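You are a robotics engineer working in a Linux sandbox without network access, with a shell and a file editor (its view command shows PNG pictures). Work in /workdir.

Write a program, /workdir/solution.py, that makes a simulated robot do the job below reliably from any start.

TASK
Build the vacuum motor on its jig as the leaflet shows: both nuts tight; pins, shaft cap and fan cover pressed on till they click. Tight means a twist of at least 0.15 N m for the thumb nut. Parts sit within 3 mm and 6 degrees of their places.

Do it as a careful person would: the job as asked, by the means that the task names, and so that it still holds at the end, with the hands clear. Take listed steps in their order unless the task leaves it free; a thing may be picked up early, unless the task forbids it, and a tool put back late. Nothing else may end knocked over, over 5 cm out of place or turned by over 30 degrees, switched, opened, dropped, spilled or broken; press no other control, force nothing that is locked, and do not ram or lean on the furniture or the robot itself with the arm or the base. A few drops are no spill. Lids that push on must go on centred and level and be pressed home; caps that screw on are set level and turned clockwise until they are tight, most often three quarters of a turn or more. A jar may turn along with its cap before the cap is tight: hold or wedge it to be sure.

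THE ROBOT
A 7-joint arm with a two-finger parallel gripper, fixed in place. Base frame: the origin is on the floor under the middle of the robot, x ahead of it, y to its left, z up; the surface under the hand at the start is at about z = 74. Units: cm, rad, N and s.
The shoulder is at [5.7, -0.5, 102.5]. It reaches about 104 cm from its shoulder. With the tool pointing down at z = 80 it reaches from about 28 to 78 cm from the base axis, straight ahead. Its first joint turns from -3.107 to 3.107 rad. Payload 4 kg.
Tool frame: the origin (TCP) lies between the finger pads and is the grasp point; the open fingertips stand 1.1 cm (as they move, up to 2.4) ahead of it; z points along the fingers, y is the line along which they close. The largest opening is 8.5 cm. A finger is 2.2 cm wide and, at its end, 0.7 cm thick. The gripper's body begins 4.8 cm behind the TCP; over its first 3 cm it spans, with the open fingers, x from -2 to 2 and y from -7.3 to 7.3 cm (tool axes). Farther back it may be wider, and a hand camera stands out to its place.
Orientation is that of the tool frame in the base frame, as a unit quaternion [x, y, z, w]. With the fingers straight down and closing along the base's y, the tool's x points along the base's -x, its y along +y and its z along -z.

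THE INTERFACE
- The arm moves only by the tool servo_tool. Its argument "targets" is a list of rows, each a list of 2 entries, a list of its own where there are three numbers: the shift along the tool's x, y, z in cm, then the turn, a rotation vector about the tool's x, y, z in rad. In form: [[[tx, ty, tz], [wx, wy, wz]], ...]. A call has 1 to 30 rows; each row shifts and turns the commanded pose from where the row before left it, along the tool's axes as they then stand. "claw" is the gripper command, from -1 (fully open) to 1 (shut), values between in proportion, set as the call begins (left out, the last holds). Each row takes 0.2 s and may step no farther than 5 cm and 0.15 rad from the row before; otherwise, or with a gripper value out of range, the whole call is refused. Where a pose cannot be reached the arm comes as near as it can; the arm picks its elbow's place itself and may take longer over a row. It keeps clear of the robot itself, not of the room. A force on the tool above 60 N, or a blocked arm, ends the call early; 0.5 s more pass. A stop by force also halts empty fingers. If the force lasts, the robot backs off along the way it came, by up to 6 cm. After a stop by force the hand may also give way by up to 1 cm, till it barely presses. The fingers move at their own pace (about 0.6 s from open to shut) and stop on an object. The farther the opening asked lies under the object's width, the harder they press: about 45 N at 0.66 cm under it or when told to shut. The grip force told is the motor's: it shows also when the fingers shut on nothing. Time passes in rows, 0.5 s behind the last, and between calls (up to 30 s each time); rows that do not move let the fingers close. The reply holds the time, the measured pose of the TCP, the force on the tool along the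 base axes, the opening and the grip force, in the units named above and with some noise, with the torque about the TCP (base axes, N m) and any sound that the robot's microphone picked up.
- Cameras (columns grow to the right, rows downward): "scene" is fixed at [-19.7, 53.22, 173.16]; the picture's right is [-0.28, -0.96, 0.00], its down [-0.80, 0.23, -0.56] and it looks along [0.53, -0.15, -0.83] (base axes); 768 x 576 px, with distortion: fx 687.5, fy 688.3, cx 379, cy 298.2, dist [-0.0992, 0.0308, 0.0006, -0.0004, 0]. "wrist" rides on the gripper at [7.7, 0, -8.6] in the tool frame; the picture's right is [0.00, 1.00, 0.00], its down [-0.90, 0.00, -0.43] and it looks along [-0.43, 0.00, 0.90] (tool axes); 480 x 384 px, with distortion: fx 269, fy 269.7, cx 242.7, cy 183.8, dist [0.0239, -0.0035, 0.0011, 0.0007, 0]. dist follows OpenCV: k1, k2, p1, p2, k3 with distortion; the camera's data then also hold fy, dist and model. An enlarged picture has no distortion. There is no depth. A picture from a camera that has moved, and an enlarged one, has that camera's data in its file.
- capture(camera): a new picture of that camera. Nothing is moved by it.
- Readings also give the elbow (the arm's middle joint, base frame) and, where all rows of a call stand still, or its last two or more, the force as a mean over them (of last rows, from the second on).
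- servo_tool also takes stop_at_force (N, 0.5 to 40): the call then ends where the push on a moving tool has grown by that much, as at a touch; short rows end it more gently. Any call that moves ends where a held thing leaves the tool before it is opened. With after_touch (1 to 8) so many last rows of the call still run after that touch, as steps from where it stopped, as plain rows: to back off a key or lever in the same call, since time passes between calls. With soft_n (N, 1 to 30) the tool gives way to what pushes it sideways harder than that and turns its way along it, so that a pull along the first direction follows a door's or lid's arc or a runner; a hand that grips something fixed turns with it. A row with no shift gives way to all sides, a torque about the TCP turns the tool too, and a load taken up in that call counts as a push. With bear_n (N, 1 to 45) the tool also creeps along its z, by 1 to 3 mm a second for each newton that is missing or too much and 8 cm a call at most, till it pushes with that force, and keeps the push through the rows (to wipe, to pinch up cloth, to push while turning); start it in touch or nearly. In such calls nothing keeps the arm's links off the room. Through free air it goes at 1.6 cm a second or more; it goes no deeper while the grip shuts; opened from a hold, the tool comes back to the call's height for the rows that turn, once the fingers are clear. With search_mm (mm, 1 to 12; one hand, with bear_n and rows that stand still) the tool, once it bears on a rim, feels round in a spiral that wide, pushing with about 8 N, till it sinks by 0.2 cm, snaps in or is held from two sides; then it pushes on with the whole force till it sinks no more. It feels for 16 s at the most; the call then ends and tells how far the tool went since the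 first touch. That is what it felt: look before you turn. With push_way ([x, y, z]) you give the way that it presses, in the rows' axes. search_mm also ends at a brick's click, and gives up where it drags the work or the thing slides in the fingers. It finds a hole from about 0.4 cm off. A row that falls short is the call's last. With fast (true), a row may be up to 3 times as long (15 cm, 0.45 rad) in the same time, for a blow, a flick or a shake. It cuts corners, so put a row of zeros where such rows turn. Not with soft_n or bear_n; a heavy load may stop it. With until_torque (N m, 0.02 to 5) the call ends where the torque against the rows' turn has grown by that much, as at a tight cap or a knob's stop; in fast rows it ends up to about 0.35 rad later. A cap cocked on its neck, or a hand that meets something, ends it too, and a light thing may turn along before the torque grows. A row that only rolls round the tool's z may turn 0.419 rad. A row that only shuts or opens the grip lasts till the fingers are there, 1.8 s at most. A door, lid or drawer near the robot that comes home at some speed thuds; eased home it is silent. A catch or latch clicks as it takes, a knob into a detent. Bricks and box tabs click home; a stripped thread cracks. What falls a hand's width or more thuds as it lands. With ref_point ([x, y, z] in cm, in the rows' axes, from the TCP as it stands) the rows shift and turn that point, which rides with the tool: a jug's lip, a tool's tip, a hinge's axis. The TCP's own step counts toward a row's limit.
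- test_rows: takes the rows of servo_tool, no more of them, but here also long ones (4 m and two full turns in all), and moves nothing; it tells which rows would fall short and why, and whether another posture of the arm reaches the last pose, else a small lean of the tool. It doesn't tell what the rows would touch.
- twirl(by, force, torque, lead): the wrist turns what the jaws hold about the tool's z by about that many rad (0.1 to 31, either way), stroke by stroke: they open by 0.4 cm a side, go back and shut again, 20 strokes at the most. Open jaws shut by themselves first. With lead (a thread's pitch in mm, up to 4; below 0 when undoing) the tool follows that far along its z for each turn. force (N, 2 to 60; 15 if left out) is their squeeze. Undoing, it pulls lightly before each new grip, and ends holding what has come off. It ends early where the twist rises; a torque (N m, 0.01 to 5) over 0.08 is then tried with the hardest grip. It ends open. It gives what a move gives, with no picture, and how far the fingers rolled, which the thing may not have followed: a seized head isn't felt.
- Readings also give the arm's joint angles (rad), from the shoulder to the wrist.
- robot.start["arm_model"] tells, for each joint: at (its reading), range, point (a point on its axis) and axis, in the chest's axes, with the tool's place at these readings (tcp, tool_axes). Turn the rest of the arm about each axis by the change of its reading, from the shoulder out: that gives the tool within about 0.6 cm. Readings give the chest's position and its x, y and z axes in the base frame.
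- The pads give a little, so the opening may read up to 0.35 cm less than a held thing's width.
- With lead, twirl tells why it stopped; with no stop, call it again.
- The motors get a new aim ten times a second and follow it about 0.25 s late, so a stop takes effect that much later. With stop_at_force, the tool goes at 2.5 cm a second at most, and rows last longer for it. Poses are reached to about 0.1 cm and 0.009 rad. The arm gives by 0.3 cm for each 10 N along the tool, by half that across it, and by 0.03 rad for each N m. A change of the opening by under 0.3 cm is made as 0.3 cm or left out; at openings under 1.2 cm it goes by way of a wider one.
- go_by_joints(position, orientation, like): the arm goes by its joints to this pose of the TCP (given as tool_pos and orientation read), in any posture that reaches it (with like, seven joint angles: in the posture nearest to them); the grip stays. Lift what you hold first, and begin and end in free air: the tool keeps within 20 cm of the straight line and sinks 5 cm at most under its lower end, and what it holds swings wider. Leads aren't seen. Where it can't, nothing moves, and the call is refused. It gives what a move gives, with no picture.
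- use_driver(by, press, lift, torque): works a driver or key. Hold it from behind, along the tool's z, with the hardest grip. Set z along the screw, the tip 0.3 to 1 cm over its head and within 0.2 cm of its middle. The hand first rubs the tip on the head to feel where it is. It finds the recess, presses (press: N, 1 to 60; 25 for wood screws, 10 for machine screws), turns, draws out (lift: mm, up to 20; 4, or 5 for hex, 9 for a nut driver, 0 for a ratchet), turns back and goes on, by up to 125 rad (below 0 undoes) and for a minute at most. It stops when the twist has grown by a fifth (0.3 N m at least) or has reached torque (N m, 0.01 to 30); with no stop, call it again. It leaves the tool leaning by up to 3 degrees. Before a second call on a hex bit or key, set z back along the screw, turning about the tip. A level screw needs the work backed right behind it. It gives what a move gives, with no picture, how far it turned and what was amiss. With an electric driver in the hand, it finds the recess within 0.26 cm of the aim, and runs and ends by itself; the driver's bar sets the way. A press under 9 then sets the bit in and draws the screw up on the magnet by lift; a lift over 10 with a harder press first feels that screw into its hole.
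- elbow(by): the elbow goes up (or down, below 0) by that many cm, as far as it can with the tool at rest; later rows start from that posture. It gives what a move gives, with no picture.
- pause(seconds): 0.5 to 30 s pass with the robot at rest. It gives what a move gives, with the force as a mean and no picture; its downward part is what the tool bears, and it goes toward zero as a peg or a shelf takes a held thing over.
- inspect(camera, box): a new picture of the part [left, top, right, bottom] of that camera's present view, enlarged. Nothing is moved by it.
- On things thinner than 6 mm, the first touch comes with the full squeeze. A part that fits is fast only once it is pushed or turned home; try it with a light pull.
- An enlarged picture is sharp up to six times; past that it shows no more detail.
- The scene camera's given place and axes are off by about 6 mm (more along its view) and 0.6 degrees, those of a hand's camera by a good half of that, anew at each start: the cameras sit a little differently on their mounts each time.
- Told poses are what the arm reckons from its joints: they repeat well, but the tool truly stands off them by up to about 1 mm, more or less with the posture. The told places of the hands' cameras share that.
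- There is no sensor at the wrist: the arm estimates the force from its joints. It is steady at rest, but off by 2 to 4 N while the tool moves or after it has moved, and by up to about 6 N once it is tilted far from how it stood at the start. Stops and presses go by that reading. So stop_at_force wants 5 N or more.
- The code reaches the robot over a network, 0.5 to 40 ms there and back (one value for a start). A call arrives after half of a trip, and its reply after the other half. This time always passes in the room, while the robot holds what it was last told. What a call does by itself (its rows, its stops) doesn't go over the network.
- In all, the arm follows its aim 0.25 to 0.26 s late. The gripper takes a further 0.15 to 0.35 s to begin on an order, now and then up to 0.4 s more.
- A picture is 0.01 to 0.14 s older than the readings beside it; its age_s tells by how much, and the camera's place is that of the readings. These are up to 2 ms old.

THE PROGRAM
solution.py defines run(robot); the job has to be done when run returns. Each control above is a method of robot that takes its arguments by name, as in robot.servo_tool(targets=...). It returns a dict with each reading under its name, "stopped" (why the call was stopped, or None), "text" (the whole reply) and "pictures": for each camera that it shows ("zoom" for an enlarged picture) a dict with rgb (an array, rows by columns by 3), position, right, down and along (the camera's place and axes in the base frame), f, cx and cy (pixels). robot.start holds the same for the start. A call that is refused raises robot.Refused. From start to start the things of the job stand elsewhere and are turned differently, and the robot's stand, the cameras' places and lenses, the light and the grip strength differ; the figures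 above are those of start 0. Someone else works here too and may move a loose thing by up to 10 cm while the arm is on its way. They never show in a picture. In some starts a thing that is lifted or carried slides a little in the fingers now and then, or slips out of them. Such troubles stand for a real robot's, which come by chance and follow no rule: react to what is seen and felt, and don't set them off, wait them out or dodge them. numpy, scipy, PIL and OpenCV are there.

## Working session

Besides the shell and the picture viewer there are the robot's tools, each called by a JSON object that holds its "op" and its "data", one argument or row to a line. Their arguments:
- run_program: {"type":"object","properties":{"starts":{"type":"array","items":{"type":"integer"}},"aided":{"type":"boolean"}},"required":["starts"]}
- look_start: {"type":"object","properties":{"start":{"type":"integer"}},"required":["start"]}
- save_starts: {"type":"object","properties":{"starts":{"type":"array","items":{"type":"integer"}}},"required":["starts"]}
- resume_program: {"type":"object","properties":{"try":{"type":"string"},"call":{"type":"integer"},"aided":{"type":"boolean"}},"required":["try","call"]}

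Start 0 reads:
time: 0.0
tool_pos: [44.81, 8.0, 105.04]
orientation: [0.0, 1.0, 0.0, 0.0]
wrist_force: [0.0, 0.0, 0.0]
wrist_torque: [0.0, 0.0, 0.0]
opening: 8.52
grip_force: 0.1
joint angles: [-0.553, 0.398, -1.08, 1.571, 0.354, 1.388, 2.58]
elbow: [19.01, -9.0, 141.49]
chest position: [-0.01, -0.0, 102.48]
chest axes: [[1.0, 0.0, 0.0], [0.0, 1.0, 0.0], [0.0, 0.0, 1.0]]
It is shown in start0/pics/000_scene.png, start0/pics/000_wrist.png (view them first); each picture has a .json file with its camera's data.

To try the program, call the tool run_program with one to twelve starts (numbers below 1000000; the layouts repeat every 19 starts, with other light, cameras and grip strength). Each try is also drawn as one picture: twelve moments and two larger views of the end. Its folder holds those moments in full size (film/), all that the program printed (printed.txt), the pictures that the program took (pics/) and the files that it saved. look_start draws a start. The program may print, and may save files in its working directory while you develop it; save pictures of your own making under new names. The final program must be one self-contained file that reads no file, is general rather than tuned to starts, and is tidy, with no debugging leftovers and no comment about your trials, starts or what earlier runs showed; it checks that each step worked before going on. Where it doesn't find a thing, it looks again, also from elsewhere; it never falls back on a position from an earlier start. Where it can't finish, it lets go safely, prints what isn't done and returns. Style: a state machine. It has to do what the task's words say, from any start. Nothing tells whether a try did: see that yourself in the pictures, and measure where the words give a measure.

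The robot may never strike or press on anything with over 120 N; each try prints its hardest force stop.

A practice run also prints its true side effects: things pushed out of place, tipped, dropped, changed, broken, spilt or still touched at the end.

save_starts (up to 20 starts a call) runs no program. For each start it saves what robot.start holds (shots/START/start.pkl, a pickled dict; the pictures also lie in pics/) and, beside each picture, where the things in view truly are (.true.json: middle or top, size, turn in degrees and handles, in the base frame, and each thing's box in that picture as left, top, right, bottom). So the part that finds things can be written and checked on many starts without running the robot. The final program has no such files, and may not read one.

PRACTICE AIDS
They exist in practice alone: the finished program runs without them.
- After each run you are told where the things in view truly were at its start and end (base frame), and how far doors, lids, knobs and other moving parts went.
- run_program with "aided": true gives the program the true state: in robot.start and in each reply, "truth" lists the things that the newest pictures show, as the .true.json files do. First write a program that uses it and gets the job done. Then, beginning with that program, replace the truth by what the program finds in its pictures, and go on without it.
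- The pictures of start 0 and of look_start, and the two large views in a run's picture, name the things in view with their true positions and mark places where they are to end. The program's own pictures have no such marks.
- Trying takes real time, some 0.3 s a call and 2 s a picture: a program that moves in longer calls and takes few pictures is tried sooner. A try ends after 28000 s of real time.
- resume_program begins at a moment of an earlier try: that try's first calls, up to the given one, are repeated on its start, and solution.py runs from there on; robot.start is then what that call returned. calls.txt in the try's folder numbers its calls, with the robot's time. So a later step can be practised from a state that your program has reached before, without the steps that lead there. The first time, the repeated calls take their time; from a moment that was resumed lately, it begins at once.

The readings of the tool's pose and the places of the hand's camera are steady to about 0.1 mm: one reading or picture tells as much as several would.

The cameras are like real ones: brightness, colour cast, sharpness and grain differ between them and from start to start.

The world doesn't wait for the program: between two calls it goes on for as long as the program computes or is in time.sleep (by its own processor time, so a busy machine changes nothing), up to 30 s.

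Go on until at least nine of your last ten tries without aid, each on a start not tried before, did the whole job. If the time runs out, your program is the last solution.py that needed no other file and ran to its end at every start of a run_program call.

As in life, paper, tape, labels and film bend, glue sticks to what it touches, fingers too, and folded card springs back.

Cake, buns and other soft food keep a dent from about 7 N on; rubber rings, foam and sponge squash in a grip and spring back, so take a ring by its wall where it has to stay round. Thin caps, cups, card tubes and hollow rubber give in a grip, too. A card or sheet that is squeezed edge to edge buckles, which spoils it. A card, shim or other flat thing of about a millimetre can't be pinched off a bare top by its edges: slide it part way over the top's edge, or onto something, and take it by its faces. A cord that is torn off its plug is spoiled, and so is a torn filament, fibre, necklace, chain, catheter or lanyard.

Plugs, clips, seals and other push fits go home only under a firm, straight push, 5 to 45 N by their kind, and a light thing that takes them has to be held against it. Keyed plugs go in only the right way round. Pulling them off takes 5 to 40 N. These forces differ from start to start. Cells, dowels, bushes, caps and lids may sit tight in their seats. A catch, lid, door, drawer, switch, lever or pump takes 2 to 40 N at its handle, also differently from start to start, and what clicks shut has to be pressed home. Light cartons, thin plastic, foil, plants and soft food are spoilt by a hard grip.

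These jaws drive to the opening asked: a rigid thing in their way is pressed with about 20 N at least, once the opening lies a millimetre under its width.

```bash
cd /workdir; ls -laR . | head -50; cat start0/pics/*.json; nproc; free -g; python3 -V
```

```text
.:
total 16
drwxr-xr-x  4 agent agent 4096 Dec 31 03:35 .
drwxr-xr-x 22 root  root  4096 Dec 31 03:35 ..
drwxr-xr-x  2 agent agent 4096 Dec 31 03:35 pics
drwxr-xr-x  3 agent agent 4096 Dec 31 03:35 start0

./pics:
total 8
drwxr-xr-x 2 agent agent 4096 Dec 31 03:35 .
drwxr-xr-x 4 agent agent 4096 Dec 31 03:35 ..

./start0:
total 12
drwxr-xr-x 3 agent agent 4096 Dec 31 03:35 .
drwxr-xr-x 4 agent agent 4096 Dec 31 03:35 ..
drwxr-xr-x 2 agent agent 4096 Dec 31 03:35 pics

./start0/pics:
total 976
drwxr-xr-x 2 agent agent   4096 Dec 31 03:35 .
drwxr-xr-x 3 agent agent   4096 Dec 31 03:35 ..
-rw-r--r-- 1 agent agent    276 Jan  1  1970 000_scene.json
-rw-r--r-- 1 agent agent 695106 Jan  1  1970 000_scene.png
-rw-r--r-- 1 agent agent    268 Jan  1  1970 000_wrist.json
-rw-r--r-- 1 agent agent 284721 Jan  1  1970 000_wrist.png
{"position": [-19.7, 53.22, 173.16], "right": [-0.2768, -0.9609, 0.0], "down": [-0.7989, 0.2301, -0.5557], "along": [0.5339, -0.1538, -0.8314], "f": 687.5, "cx": 379.0, "cy": 298.2, "fy": 688.3, "dist": [-0.0992, 0.0308, 0.0006, -0.0004, 0], "model": "radial", "age_s": 0.082}{"position": [37.2, 8.02, 113.64], "right": [0.0002, 1.0, 0.001], "down": [0.9021, -0.0006, 0.4316], "along": [0.4316, 0.0009, -0.9021], "f": 269.0, "cx": 242.7, "cy": 183.8, "fy": 269.7, "dist": [0.0239, -0.0035, 0.0011, 0.0007, 0], "model": "radial", "age_s": 0.028}2
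               total        used        free      shared  buff/cache   available
Mem:               3           0           3           0           0           3
Swap:              0           0           0
Python 3.13.15
```

View /workdir/start0/pics/000_scene.png

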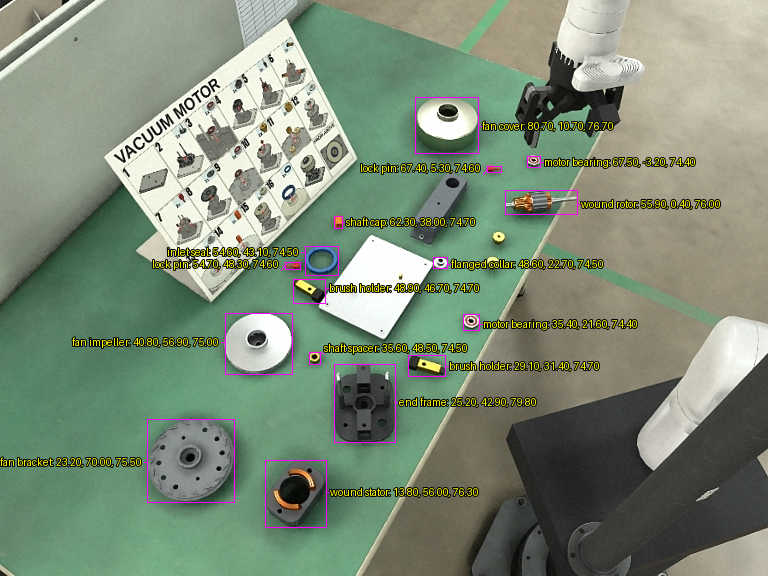

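View /workdir/start0/pics/000_wrist.png

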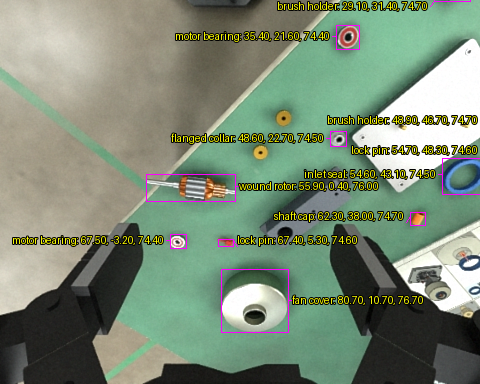

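{"op": "save_starts", "data": {
  "starts": [0,1,2,3,4,5,6,7,8,9,10,11,12,13,14,15,16,17,18]
}}

```text
shots/0: start.pkl, pics/000_scene.true.json, pics/000_wrist.true.json
shots/1: start.pkl, pics/000_scene.true.json, pics/000_wrist.true.json
shots/2: start.pkl, pics/000_scene.true.json, pics/000_wrist.true.json
shots/3: start.pkl, pics/000_scene.true.json, pics/000_wrist.true.json
shots/4: start.pkl, pics/000_scene.true.json, pics/000_wrist.true.json
shots/5: start.pkl, pics/000_scene.true.json, pics/000_wrist.true.json
shots/6: start.pkl, pics/000_scene.true.json, pics/000_wrist.true.json
shots/7: start.pkl, pics/000_scene.true.json, pics/000_wrist.true.json
shots/8: start.pkl, pics/000_scene.true.json, pics/000_wrist.true.json
shots/9: start.pkl, pics/000_scene.true.json, pics/000_wrist.true.json
shots/10: start.pkl, pics/000_scene.true.json, pics/000_wrist.true.json
shots/11: start.pkl, pics/000_scene.true.json, pics/000_wrist.true.json
shots/12: start.pkl, pics/000_scene.true.json, pics/000_wrist.true.json
shots/13: start.pkl, pics/000_scene.true.json, pics/000_wrist.true.json
shots/14: start.pkl, pics/000_scene.true.json, pics/000_wrist.true.json
shots/15: start.pkl, pics/000_scene.true.json, pics/000_wrist.true.json
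shots/16: start.pkl, pics/000_scene.true.json, pics/000_wrist.true.json
shots/17: start.pkl, pics/000_scene.true.json, pics/000_wrist.true.json
shots/18: start.pkl, pics/000_scene.true.json, pics/000_wrist.true.json
```

```bash
cd /workdir; cat > solution.py <<'E'
import numpy as np
from PIL import Image
def run(robot):
    print(robot.start.keys())
    print(robot.start['text'])
    print(robot.start['arm_model'])
    print(robot.start.get('truth'))
    boxes=[[100,15,360,305]]
    for x in (100,185,270):
        for y in (30,110,190):
            boxes.append([x,y,x+128,y+96])
    for b in boxes:
        r=robot.inspect(camera='scene',box=b)
        print(r['text'])
        print({k:(v.shape if k=='rgb' else v) for k,v in r['pictures']['zoom'].items()})
E
```

```text
(no output)
```

{"op": "run_program", "data": {
  "starts": [0],
  "aided": true
}}

```text
start 0: the program ran to its end; ended at 0 s after 10 calls; force stops 0; side effects: none; picture: runs/002_start0/film.png
truly, at the start (base frame, cm): end frame middle [25.2, 42.9, 79.8], turned -14.0 degrees; wound stator middle [13.8, 56.0, 76.3], turned -139.0 degrees; wound rotor middle [55.9, 0.4, 76.0], turned -8.0 degrees; fan bracket middle [23.2, 70.0, 75.5], turned -80.0 degrees; shaft spacer middle [35.6, 48.5, 74.5], turned -54.0 degrees; fan impeller middle [40.8, 56.9, 75.0], turned -44.0 degrees; flanged collar middle [48.6, 22.7, 74.5], turned -15.0 degrees; inlet seal middle [54.6, 43.1, 74.5], turned 122.0 degrees; motor bearing middle [35.4, 21.6, 74.4], turned 52.0 degrees; brush holder middle [29.1, 31.4, 74.7], turned 56.0 degrees; motor bearing middle [67.5, -3.2, 74.4], turned 170.0 degrees; brush holder middle [48.9, 46.7, 74.7], turned -140.0 degrees; shaft cap middle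 [62.3, 38.0, 74.7], turned 169.0 degrees; fan cover middle [80.7, 10.7, 76.7], turned -14.0 degrees; lock pin middle [67.4, 5.3, 74.6], turned -108.0 degrees; lock pin middle [54.7, 48.3, 74.6], turned 79.0 degrees
truly, at the end (base frame, cm): end frame middle [25.2, 42.9, 79.8], turned -14.0 degrees; wound stator middle [13.8, 56.0, 76.3], turned -139.0 degrees; wound rotor middle [55.9, 0.4, 76.0], turned -8.0 degrees; fan bracket middle [23.2, 70.0, 75.5], turned -80.0 degrees; shaft spacer middle [35.6, 48.5, 74.5], turned -54.0 degrees; fan impeller middle [40.8, 56.9, 75.0], turned -44.0 degrees; flanged collar middle [48.6, 22.7, 74.5], turned -15.0 degrees; inlet seal middle [54.6, 43.1, 74.5], turned 122.0 degrees; motor bearing middle [35.4, 21.6, 74.4], turned 52.0 degrees; brush holder middle [29.1, 31.4, 74.7], turned 56.0 degrees; motor bearing middle [67.5, -3.2, 74.4], turned 170.0 degrees; brush holder middle [48.9, 46.7, 74.7], turned -140.0 degrees; shaft cap middle [62.3, 38.0, 74.7], turned 169.0 degrees; fan cover middle [80.7, 10.7, 76.7], turned -14.0 degrees; lock pin middle [67.4, 5.3, 74.6], turned -108.0 degrees; lock pin middle [54.7, 48.3, 74.6], turned 79.0 degrees
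'cx': 1621.7, 'cy': 1554.0, 'age_s': 0.095, 'rgb': (576, 768, 3)}
5.75 times; it has an f, cx and cy of its own
{'position': array([-19.7 ,  53.22, 173.16]), 'right': array([-0.2768, -0.9609,  0.    ]), 'down': array([-0.7989,  0.2301, -0.5557]), 'along': array([ 0.5339, -0.1538, -0.8314]), 'f': 3953.8, 'cx': 1641.7, 'cy': 1108.1, 'age_s': 0.079, 'rgb': (576, 768, 3)}
5.80 times; it has an f, cx and cy of its own
{'position': array([-19.7 ,  53.22, 173.16]), 'right': array([-0.2768, -0.9609,  0.    ]), 'down': array([-0.7989,  0.2301, -0.5557]), 'along': array([ 0.5339, -0.1538, -0.8314]), 'f': 3987.8, 'cx': 1647.7, 'cy': 642.9, 'age_s': 0.052, 'rgb': (576, 768, 3)}
5.71 times; it has an f, cx and cy of its own
{'position': array([-19.7 ,  53.22, 173.16]), 'right': array([-0.2768, -0.9609,  0.    ]), 'down': array([-0.7989,  0.2301, -0.5557]), 'along': array([ 0.5339, -0.1538, -0.8314]), 'f': 3926.4, 'cx': 1140.3, 'cy': 1565.7, 'age_s': 0.035, 'rgb': (576, 768, 3)}
5.84 times; it has an f, cx and cy of its own
{'position': array([-19.7 ,  53.22, 173.16]), 'right': array([-0.2768, -0.9609,  0.    ]), 'down': array([-0.7989,  0.2301, -0.5557]), 'along': array([ 0.5339, -0.1538, -0.8314]), 'f': 4017.1, 'cx': 1152.4, 'cy': 1115.6, 'age_s': 0.075, 'rgb': (576, 768, 3)}
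5.91 times; it has an f, cx and cy of its own
{'position': array([-19.7 ,  53.22, 173.16]), 'right': array([-0.2768, -0.9609,  0.    ]), 'down': array([-0.7989,  0.2301, -0.5557]), 'along': array([ 0.5339, -0.1538, -0.8314]), 'f': 4065.9, 'cx': 1158.6, 'cy': 647.0, 'age_s': 0.058, 'rgb': (576, 768, 3)}
5.78 times; it has an f, cx and cy of its own
{'position': array([-19.7 ,  53.22, 173.16]), 'right': array([-0.2768, -0.9609,  0.    ]), 'down': array([-0.7989,  0.2301, -0.5557]), 'along': array([ 0.5339, -0.1538, -0.8314]), 'f': 3974.7, 'cx': 648.6, 'cy': 1576.9, 'age_s': 0.041, 'rgb': (576, 768, 3)}
5.90 times; it has an f, cx and cy of its own
{'position': array([-19.7 ,  53.22, 173.16]), 'right': array([-0.2768, -0.9609,  0.    ]), 'down': array([-0.7989,  0.2301, -0.5557]), 'along': array([ 0.5339, -0.1538, -0.8314]), 'f': 4056.8, 'cx': 652.0, 'cy': 1120.4, 'age_s': 0.081, 'rgb': (576, 768, 3)}
5.97 times; it has an f, cx and cy of its own
{'position': array([-19.7 ,  53.22, 173.16]), 'right': array([-0.2768, -0.9609,  0.    ]), 'down': array([-0.7989,  0.2301, -0.5557]), 'along': array([ 0.5339, -0.1538, -0.8314]), 'f': 4104.7, 'cx': 653.8, 'cy': 648.6, 'age_s': 0.065, 'rgb': (576, 768, 3)}
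```

```bash
cd /workdir; ls -R runs | head -60; head -c 7000 runs/002_start0/printed.txt; cat shots/0/pics/000_scene.true.json
```

```text
runs:
002_start0

runs/002_start0:
calls.txt
film
film.png
pics
printed.txt
solution.py

runs/002_start0/film:
00_0s.png
01_0s.png
02_0s.png
03_0s.png
04_0s.png
05_0s.png
06_0s.png
07_0s.png
08_0s.png
09_0s.png
10_0s.png
11_0s.png

runs/002_start0/pics:
000_scene.json
000_scene.png
000_wrist.json
000_wrist.png
001_zoom.json
001_zoom.png
002_zoom.json
002_zoom.png
003_zoom.json
003_zoom.png
004_zoom.json
004_zoom.png
005_zoom.json
005_zoom.png
006_zoom.json
006_zoom.png
007_zoom.json
007_zoom.png
008_zoom.json
008_zoom.png
009_zoom.json
009_zoom.png
010_zoom.json
010_zoom.png
dict_keys(['stopped', 'text', 'time', 'tool_pos', 'orientation', 'wrist_force', 'wrist_torque', 'opening', 'grip_force', 'joint angles', 'elbow', 'chest position', 'chest axes', 'truth', 'pictures', 'arm_model'])
time: 0.0
tool_pos: [44.81, 8.0, 105.04]
orientation: [0.0, 1.0, 0.0, 0.0]
wrist_force: [0.0, 0.0, 0.0]
wrist_torque: [0.0, 0.0, 0.0]
opening: 8.52
grip_force: 0.1
joint angles: [-0.553, 0.398, -1.08, 1.571, 0.354, 1.388, 2.58]
elbow: [19.01, -9.0, 141.49]
chest position: [-0.01, -0.0, 102.48]
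chest axes: [[1.0, 0.0, 0.0], [0.0, 1.0, 0.0], [0.0, 0.0, 1.0]]
{'at': [-0.55257, 0.39724, -1.08088, 1.57115, 0.35465, 1.38701, 2.57995], 'range': [[-3.05433, 3.05433], [-2.19911, 2.19911], [-3.05433, 3.05433], [0.03491, 2.53073], [-3.05433, 3.05433], [-2.04204, 2.04204], [-3.05433, 3.05433]], 'point': [[6.0, 0.0, -12.84], [5.72, -0.46, 0.0], [12.31, -5.27, 19.4], [18.95, -9.02, 39.02], [36.02, 2.42, 35.44], [44.83, 7.98, 33.5], [44.83, 8.0, 16.76]], 'axis': [[0.0, 0.0, 1.0], [0.5249, 0.8512, 0.0], [-0.3293, 0.2031, -0.9221], [-0.4456, 0.8276, 0.3414], [-0.8324, -0.5234, 0.1823], [-0.5323, 0.8466, -0.0001], [-0.0004, -0.0001, 1.0]], 'slides': [False, False, False, False, False, False, False], 'tcp': [44.83, 8.0, 2.55], 'tool_axes': [[-1.0, 0.0004, -0.0004], [0.0004, 1.0, 0.0001], [0.0004, 0.0001, -1.0]]}
[{'name': 'end frame', 'centre': [25.2, 42.9, 79.8], 'size': [11.4, 9.2, 11.7], 'yaw': -14.0, 'tilt': 0, 'foot_top_z': [74.0, 85.7]}, {'name': 'wound stator', 'centre': [13.8, 56.0, 76.3], 'size': [5.9, 8.4, 4.6], 'yaw': -139.0, 'tilt': 0, 'foot_top_z': [74.0, 78.6]}, {'name': 'wound rotor', 'centre': [55.9, 0.4, 76.0], 'size': [3.9, 3.9, 13.9], 'yaw': -8.0, 'tilt': 90, 'foot_top_z': [74.0, 77.9]}, {'name': 'fan bracket', 'centre': [23.2, 70.0, 75.5], 'size': [12.6, 12.6, 3.0], 'yaw': -80.0, 'tilt': 0, 'foot_top_z': [74.0, 77.0]}, {'name': 'shaft spacer', 'centre': [35.6, 48.5, 74.5], 'size': [1.6, 1.6, 1.0], 'yaw': -54.0, 'tilt': 0, 'foot_top_z': [74.0, 75.0]}, {'name': 'fan impeller', 'centre': [40.8, 56.9, 75.0], 'size': [10.8, 10.8, 2.1], 'yaw': -44.0, 'tilt': 0, 'foot_top_z': [74.0, 76.1]}, {'name': 'flanged collar', 'centre': [48.6, 22.7, 74.5], 'size': [2.3, 2.3, 0.9], 'yaw': -15.0, 'tilt': 0, 'foot_top_z': [74.0, 74.9]}, {'name': 'inlet seal', 'centre': [54.6, 43.1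, 74.5], 'size': [5.7, 5.7, 1.0], 'yaw': 122.0, 'tilt': 0, 'foot_top_z': [74.0, 75.0]}, {'name': 'motor bearing', 'centre': [35.4, 21.6, 74.4], 'size': [2.5, 2.5, 0.8], 'yaw': 52.0, 'tilt': 0, 'foot_top_z': [74.0, 74.8]}, {'name': 'brush holder', 'centre': [29.1, 31.4, 74.7], 'size': [5.8, 2.0, 1.4], 'yaw': 56.0, 'tilt': 0, 'foot_top_z': [74.0, 75.4]}, {'name': 'motor bearing', 'centre': [67.5, -3.2, 74.4], 'size': [2.5, 2.5, 0.8], 'yaw': 170.0, 'tilt': 0, 'foot_top_z': [74.0, 74.8]}, {'name': 'brush holder', 'centre': [48.9, 46.7, 74.7], 'size': [5.8, 2.0, 1.4], 'yaw': -140.0, 'tilt': 0, 'foot_top_z': [74.0, 75.4]}, {'name': 'shaft cap', 'centre': [62.3, 38.0, 74.7], 'size': [1.4, 1.4, 2.0], 'yaw': 169.0, 'tilt': 90, 'foot_top_z': [74.0, 75.4]}, {'name': 'fan cover', 'centre': [80.7, 10.7, 76.7], 'size': [12.6, 12.6, 5.5], 'yaw': -14.0, 'tilt': 0, 'foot_top_z': [74.0, 79.5]}, {'name': 'lock pin', 'centre': [67.4, 5.3, 74.6], 'size': [1.2, 1.2, 2.6], 'yaw': -108.0, 'tilt': 90, 'foot_top_z': [74.0, 75.2]}, {'name': 'lock pin', 'centre': [54.7, 48.3, 74.6], 'size': [1.2, 1.2, 2.6], 'yaw': 79.0, 'tilt': 90, 'foot_top_z': [74.0, 75.2]}]
1.93 times; it has an f, cx and cy of its own
{'position': array([-19.7 ,  53.22, 173.16]), 'right': array([-0.2768, -0.9609,  0.    ]), 'down': array([-0.7989,  0.2301, -0.5557]), 'along': array([ 0.5339, -0.1538, -0.8314]), 'f': 1324.2, 'cx': 679.6, 'cy': 562.7, 'age_s': 0.045, 'rgb': (576, 768, 3)}
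5.62 times; it has an f, cx and cy of its own
{'position': array([-19.7 ,  53.22, 173.16]), 'right': array([-0.2768, -0.9609,  0.    ]), 'down': array([-0.7989,  0.2301, -0.5557]), 'along': array([ 0.5339, -0.1538, -0.8314]), 'f': 3865.9, 'cx': 1621.7, 'cy': 1554.0, 'age_s': 0.095, 'rgb': (576, 768, 3)}
5.75 times; it has an f, cx and cy of its own
{'position': array([-19.7 ,  53.22, 173.16]), 'right': array([-0.2768, -0.9609,  0.    ]), 'down': array([-0.7989,  0.2301, -0.5557]), 'along': array([ 0.5339, -0.1538, -0.8314]), 'f': 3953.8, 'cx': 1641.7, 'cy': 1108.1, 'age_s': 0.079, 'rgb': (576, 768, 3)}
5.80 times; it has an f, cx and cy of its own
{'position': array([-19.7 ,  53.22, 173.16]), 'right': array([-0.2768, -0.9609,  0.    ]), 'down': array([-0.7989,  0.2301, -0.5557]), 'along': array([ 0.5339, -0.1538, -0.8314]), 'f': 3987.8, 'cx': 1647.7, 'cy': 642.9, 'age_s': 0.052, 'rgb': (576, 768, 3)}
5.71 times; it has an f, cx and cy of its own
{'position': array([-19.7 ,  53.22, 173.16]), 'right': array([-0.2768, -0.9609,  0.    ]), 'down': array([-0.7989,  0.2301, -0.5557]), 'along': array([ 0.5339, -0.1538, -0.8314]), 'f': 3926.4, 'cx': 1140.3, 'cy': 1565.7, 'age_s': 0.035, 'rgb': (576, 768, 3)}
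5.84 times; it has an f, cx and cy of its own
{'position': array([-19.7 ,  53.22, 173.16]), 'right': array([-0.2768, -0.9609,  0.    ]), 'down': array([-0.7989,  0.2301, -0.5557]), 'along': array([ 0.5339, -0.1538, -0.8314]), 'f': 4017.1, 'cx': 1152.4, 'cy': 1115.6, 'age_s': 0.075, 'rgb': (576, 768, 3)}
5.91 times; it has an f, cx and cy of its own
{'position': array([-19.7 ,  53.22, 173.16]), 'right': array([-0.2768, -0.9609,  0.    ]), 'down': array([-0.7989,  0.2301, -0.5557]), 'along': array([ 0.5339, -0.1538, -0.8314]), 'f': 4065.9, 'cx': 1158.6, 'cy': 647.0, 'age_s': 0.058, 'rgb': (576, 768, 3)}
5.78 times; it has an f, cx and cy of its own
{'position': array([-19.7 ,  53.22, 173.16]), 'right': array([-0.2768, -0.9609,  0.    ]), 'down': array([-0.7989,  0.2301, -0.5557]), 'along': array([ 0.5339, -0.1538, -0.8314]), 'f': 3974.7, 'cx': 648.6, 'cy': 1576.9, 'age_s': 0.041, 'rgb': (576, 768, 3)}
5.90 times; it has an f, cx and cy of its own
{'position': array([-19.7 ,  53.22, 173.16]), 'right': array([-0.2768, -0.9609,  0.    ]), 'down': array([-0.7989,  0.2301, -0.5557]), 'along': array([ 0.5339, -0.1538, -0.8314]), 'f': 4056.8, 'cx': 652.0, 'cy': 1120.4, 'age_s': 0.081, 'rgb': (576, 768, 3)}
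5.97 times; it has an f, cx and cy of its own
{'position': array([-19.7 ,  53.22, 173.16]), 'right': array([-0.2768, -0.9609,  0.    ]), 'down': array([-0.7989,  0.2301, -0.5557]), 'along': array([ 0.5339, -0.1538, -0.8314]), 'f': 4104.7, 'cx': 653.8, 'cy': 648.6, 'age_s': 0.065, 'rgb': (576, 768, 3)}
{"time_s": 0.0, "things": [{"name": "end frame", "centre": [25.2, 42.9, 79.8], "size": [11.4, 9.2, 11.7], "yaw": -14.0, "tilt": 0, "foot_top_z": [74.0, 85.7], "box": [334, 364, 395, 442]}, {"name": "wound stator", "centre": [13.8, 56.0, 76.3], "size": [5.9, 8.4, 4.6], "yaw": -139.0, "tilt": 0, "foot_top_z": [74.0, 78.6], "box": [265, 460, 326, 527]}, {"name": "wound rotor", "centre": [55.9, 0.4, 76.0], "size": [3.9, 3.9, 13.9], "yaw": -8.0, "tilt": 90, "foot_top_z": [74.0, 77.9], "box": [505, 190, 577, 214]}, {"name": "fan bracket", "centre": [23.2, 70.0, 75.5], "size": [12.6, 12.6, 3.0], "yaw": -80.0, "tilt": 0, "foot_top_z": [74.0, 77.0], "box": [147, 419, 234, 502]}, {"name": "shaft spacer", "centre": [35.6, 48.5, 74.5], "size": [1.6, 1.6, 1.0], "yaw": -54.0, "tilt": 0, "foot_top_z": [74.0, 75.0], "box": [309, 352, 320, 364]}, {"name": "fan impeller", "centre": [40.8, 56.9, 75.0], "size": [10.8, 10.8, 2.1], "yaw": -44.0, "tilt": 0, "foot_top_z": [74.0, 76.1], "box": [225, 313, 292, 374]}, {"name": "flanged collar", "centre": [48.6, 22.7, 74.5], "size": [2.3, 2.3, 0.9], "yaw": -15.0, "tilt": 0, "foot_top_z": [74.0, 74.9], "box": [433, 257, 447, 268]}, {"name": "inlet seal", "centre": [54.6, 43.1, 74.5], "size": [5.7, 5.7, 1.0], "yaw": 122.0, "tilt": 0, "foot_top_z": [74.0, 75.0], "box": [305, 246, 338, 275]}, {"name": "motor bearing", "centre": [35.4, 21.6, 74.4], "size": [2.5, 2.5, 0.8], "yaw": 52.0, "tilt": 0, "foot_top_z": [74.0, 74.8], "box": [463, 314, 479, 330]}, {"name":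 "brush holder", "centre": [29.1, 31.4, 74.7], "size": [5.8, 2.0, 1.4], "yaw": 56.0, "tilt": 0, "foot_top_z": [74.0, 75.4], "box": [408, 355, 445, 376]}, {"name": "motor bearing", "centre": [67.5, -3.2, 74.4], "size": [2.5, 2.5, 0.8], "yaw": 170.0, "tilt": 0, "foot_top_z": [74.0, 74.8], "box": [527, 156, 540, 167]}, {"name": "brush holder", "centre": [48.9, 46.7, 74.7], "size": [5.8, 2.0, 1.4], "yaw": -140.0, "tilt": 0, "foot_top_z": [74.0, 75.4], "box": [293, 279, 325, 303]}, {"name": "shaft cap", "centre": [62.3, 38.0, 74.7], "size": [1.4, 1.4, 2.0], "yaw": 169.0, "tilt": 90, "foot_top_z": [74.0, 75.4], "box": [334, 216, 342, 228]}, {"name": "fan cover", "centre": [80.7, 10.7, 76.7], "size": [12.6, 12.6, 5.5], "yaw": -14.0, "tilt": 0, "foot_top_z": [74.0, 79.5], "box": [415, 97, 478, 153]}, {"name": "lock pin", "centre": [67.4, 5.3, 74.6], "size": [1.2, 1.2, 2.6], "yaw": -108.0, "tilt": 90, "foot_top_z": [74.0, 75.2], "box": [487, 166, 501, 172]}, {"name": "lock pin", "centre": [54.7, 48.3, 74.6], "size": [1.2, 1.2, 2.6], "yaw": 79.0, "tilt": 90, "foot_top_z": [74.0, 75.2], "box": [285, 262, 300, 269]}]}
```

View /workdir/runs/002_start0/pics/001_zoom.png

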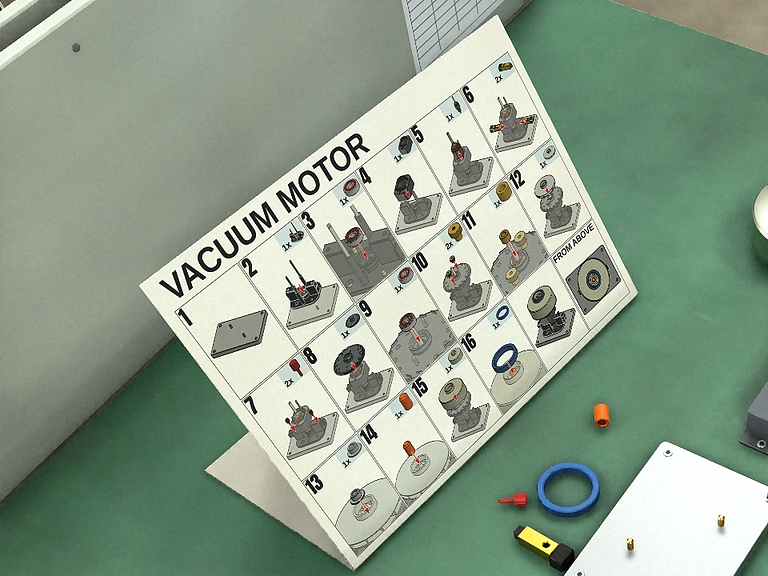

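View /workdir/runs/002_start0/film.png

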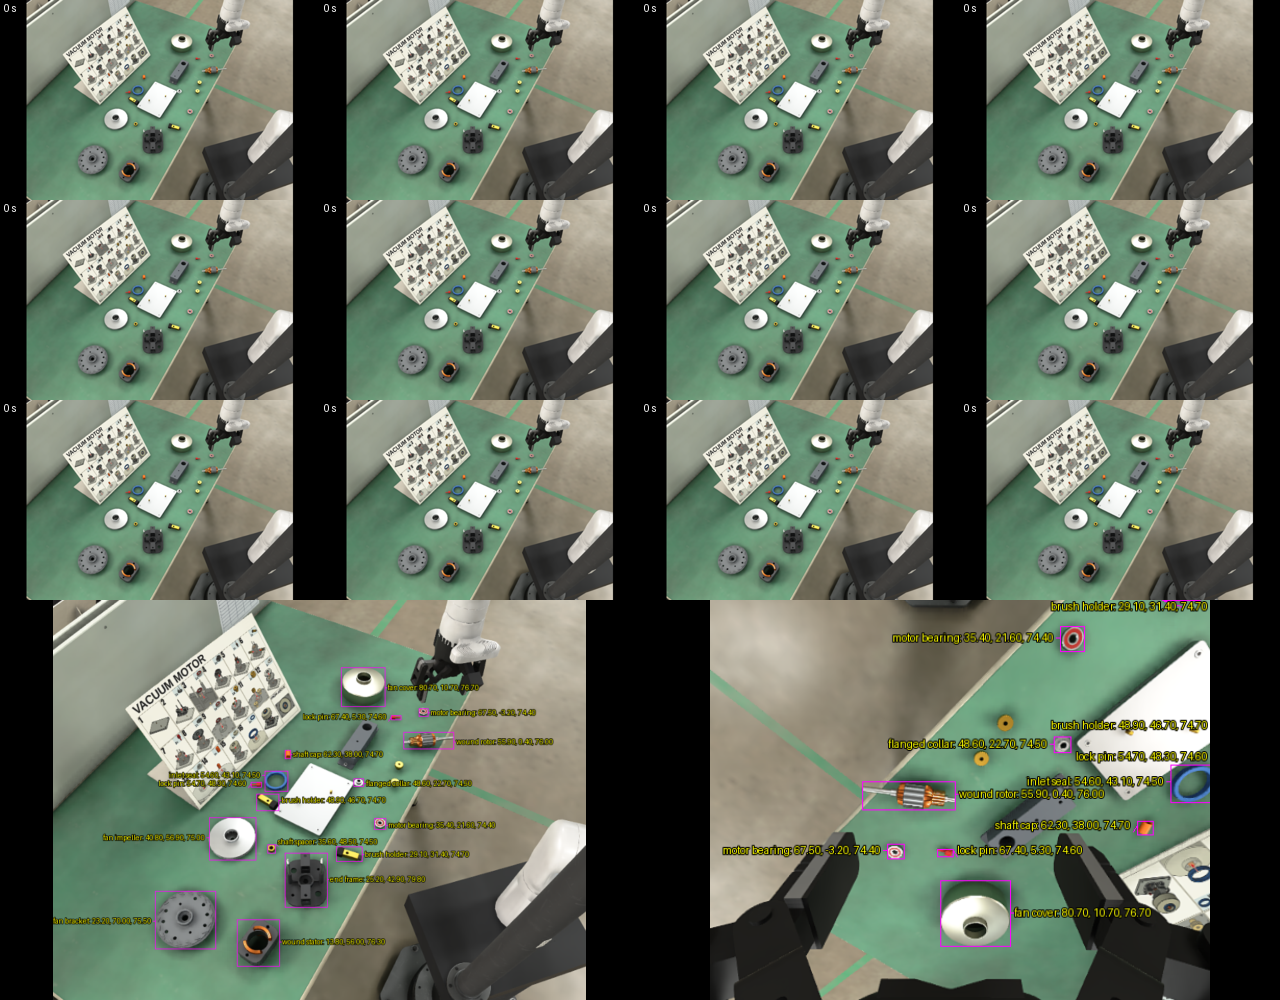

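```bash
mkdir -p /workdir/dev /tmp/v; cd /workdir; cat > dev/leaf.py <<'E'
import json,numpy as np,cv2
d='runs/002_start0/pics/'
def cam(i):
    j=json.load(open(d+'%03d_zoom.json'%i)); return j, cv2.imread(d+'%03d_zoom.png'%i)
j1,im1=cam(1)
def K(j): return np.array([[j['f'],0,j['cx']],[0,j['f'],j['cy']],[0,0,1]])
src=np.float32([[139,287],[499,15],[637,294],[355,570]])
W,H=2100,1500
Hm=cv2.getPerspectiveTransform(src,np.float32([[0,0],[W,0],[W,H],[0,H]]))
out=cv2.warpPerspective(im1,Hm,(W,H),flags=cv2.INTER_CUBIC)
for i in range(2,11):
    j,im=cam(i)
    M=Hm@K(j1)@np.linalg.inv(K(j))
    w=cv2.warpPerspective(im,M,(W,H),flags=cv2.INTER_CUBIC)
    m=cv2.warpPerspective(np.full(im.shape[:2],255,np.uint8),M,(W,H))
    m=cv2.erode(m,np.ones((9,9)))
    out[m==255]=w[m==255]
cv2.imwrite('/tmp/v/leaf.png',out)
E
python3 dev/leaf.py
```

```text
(no output)
```

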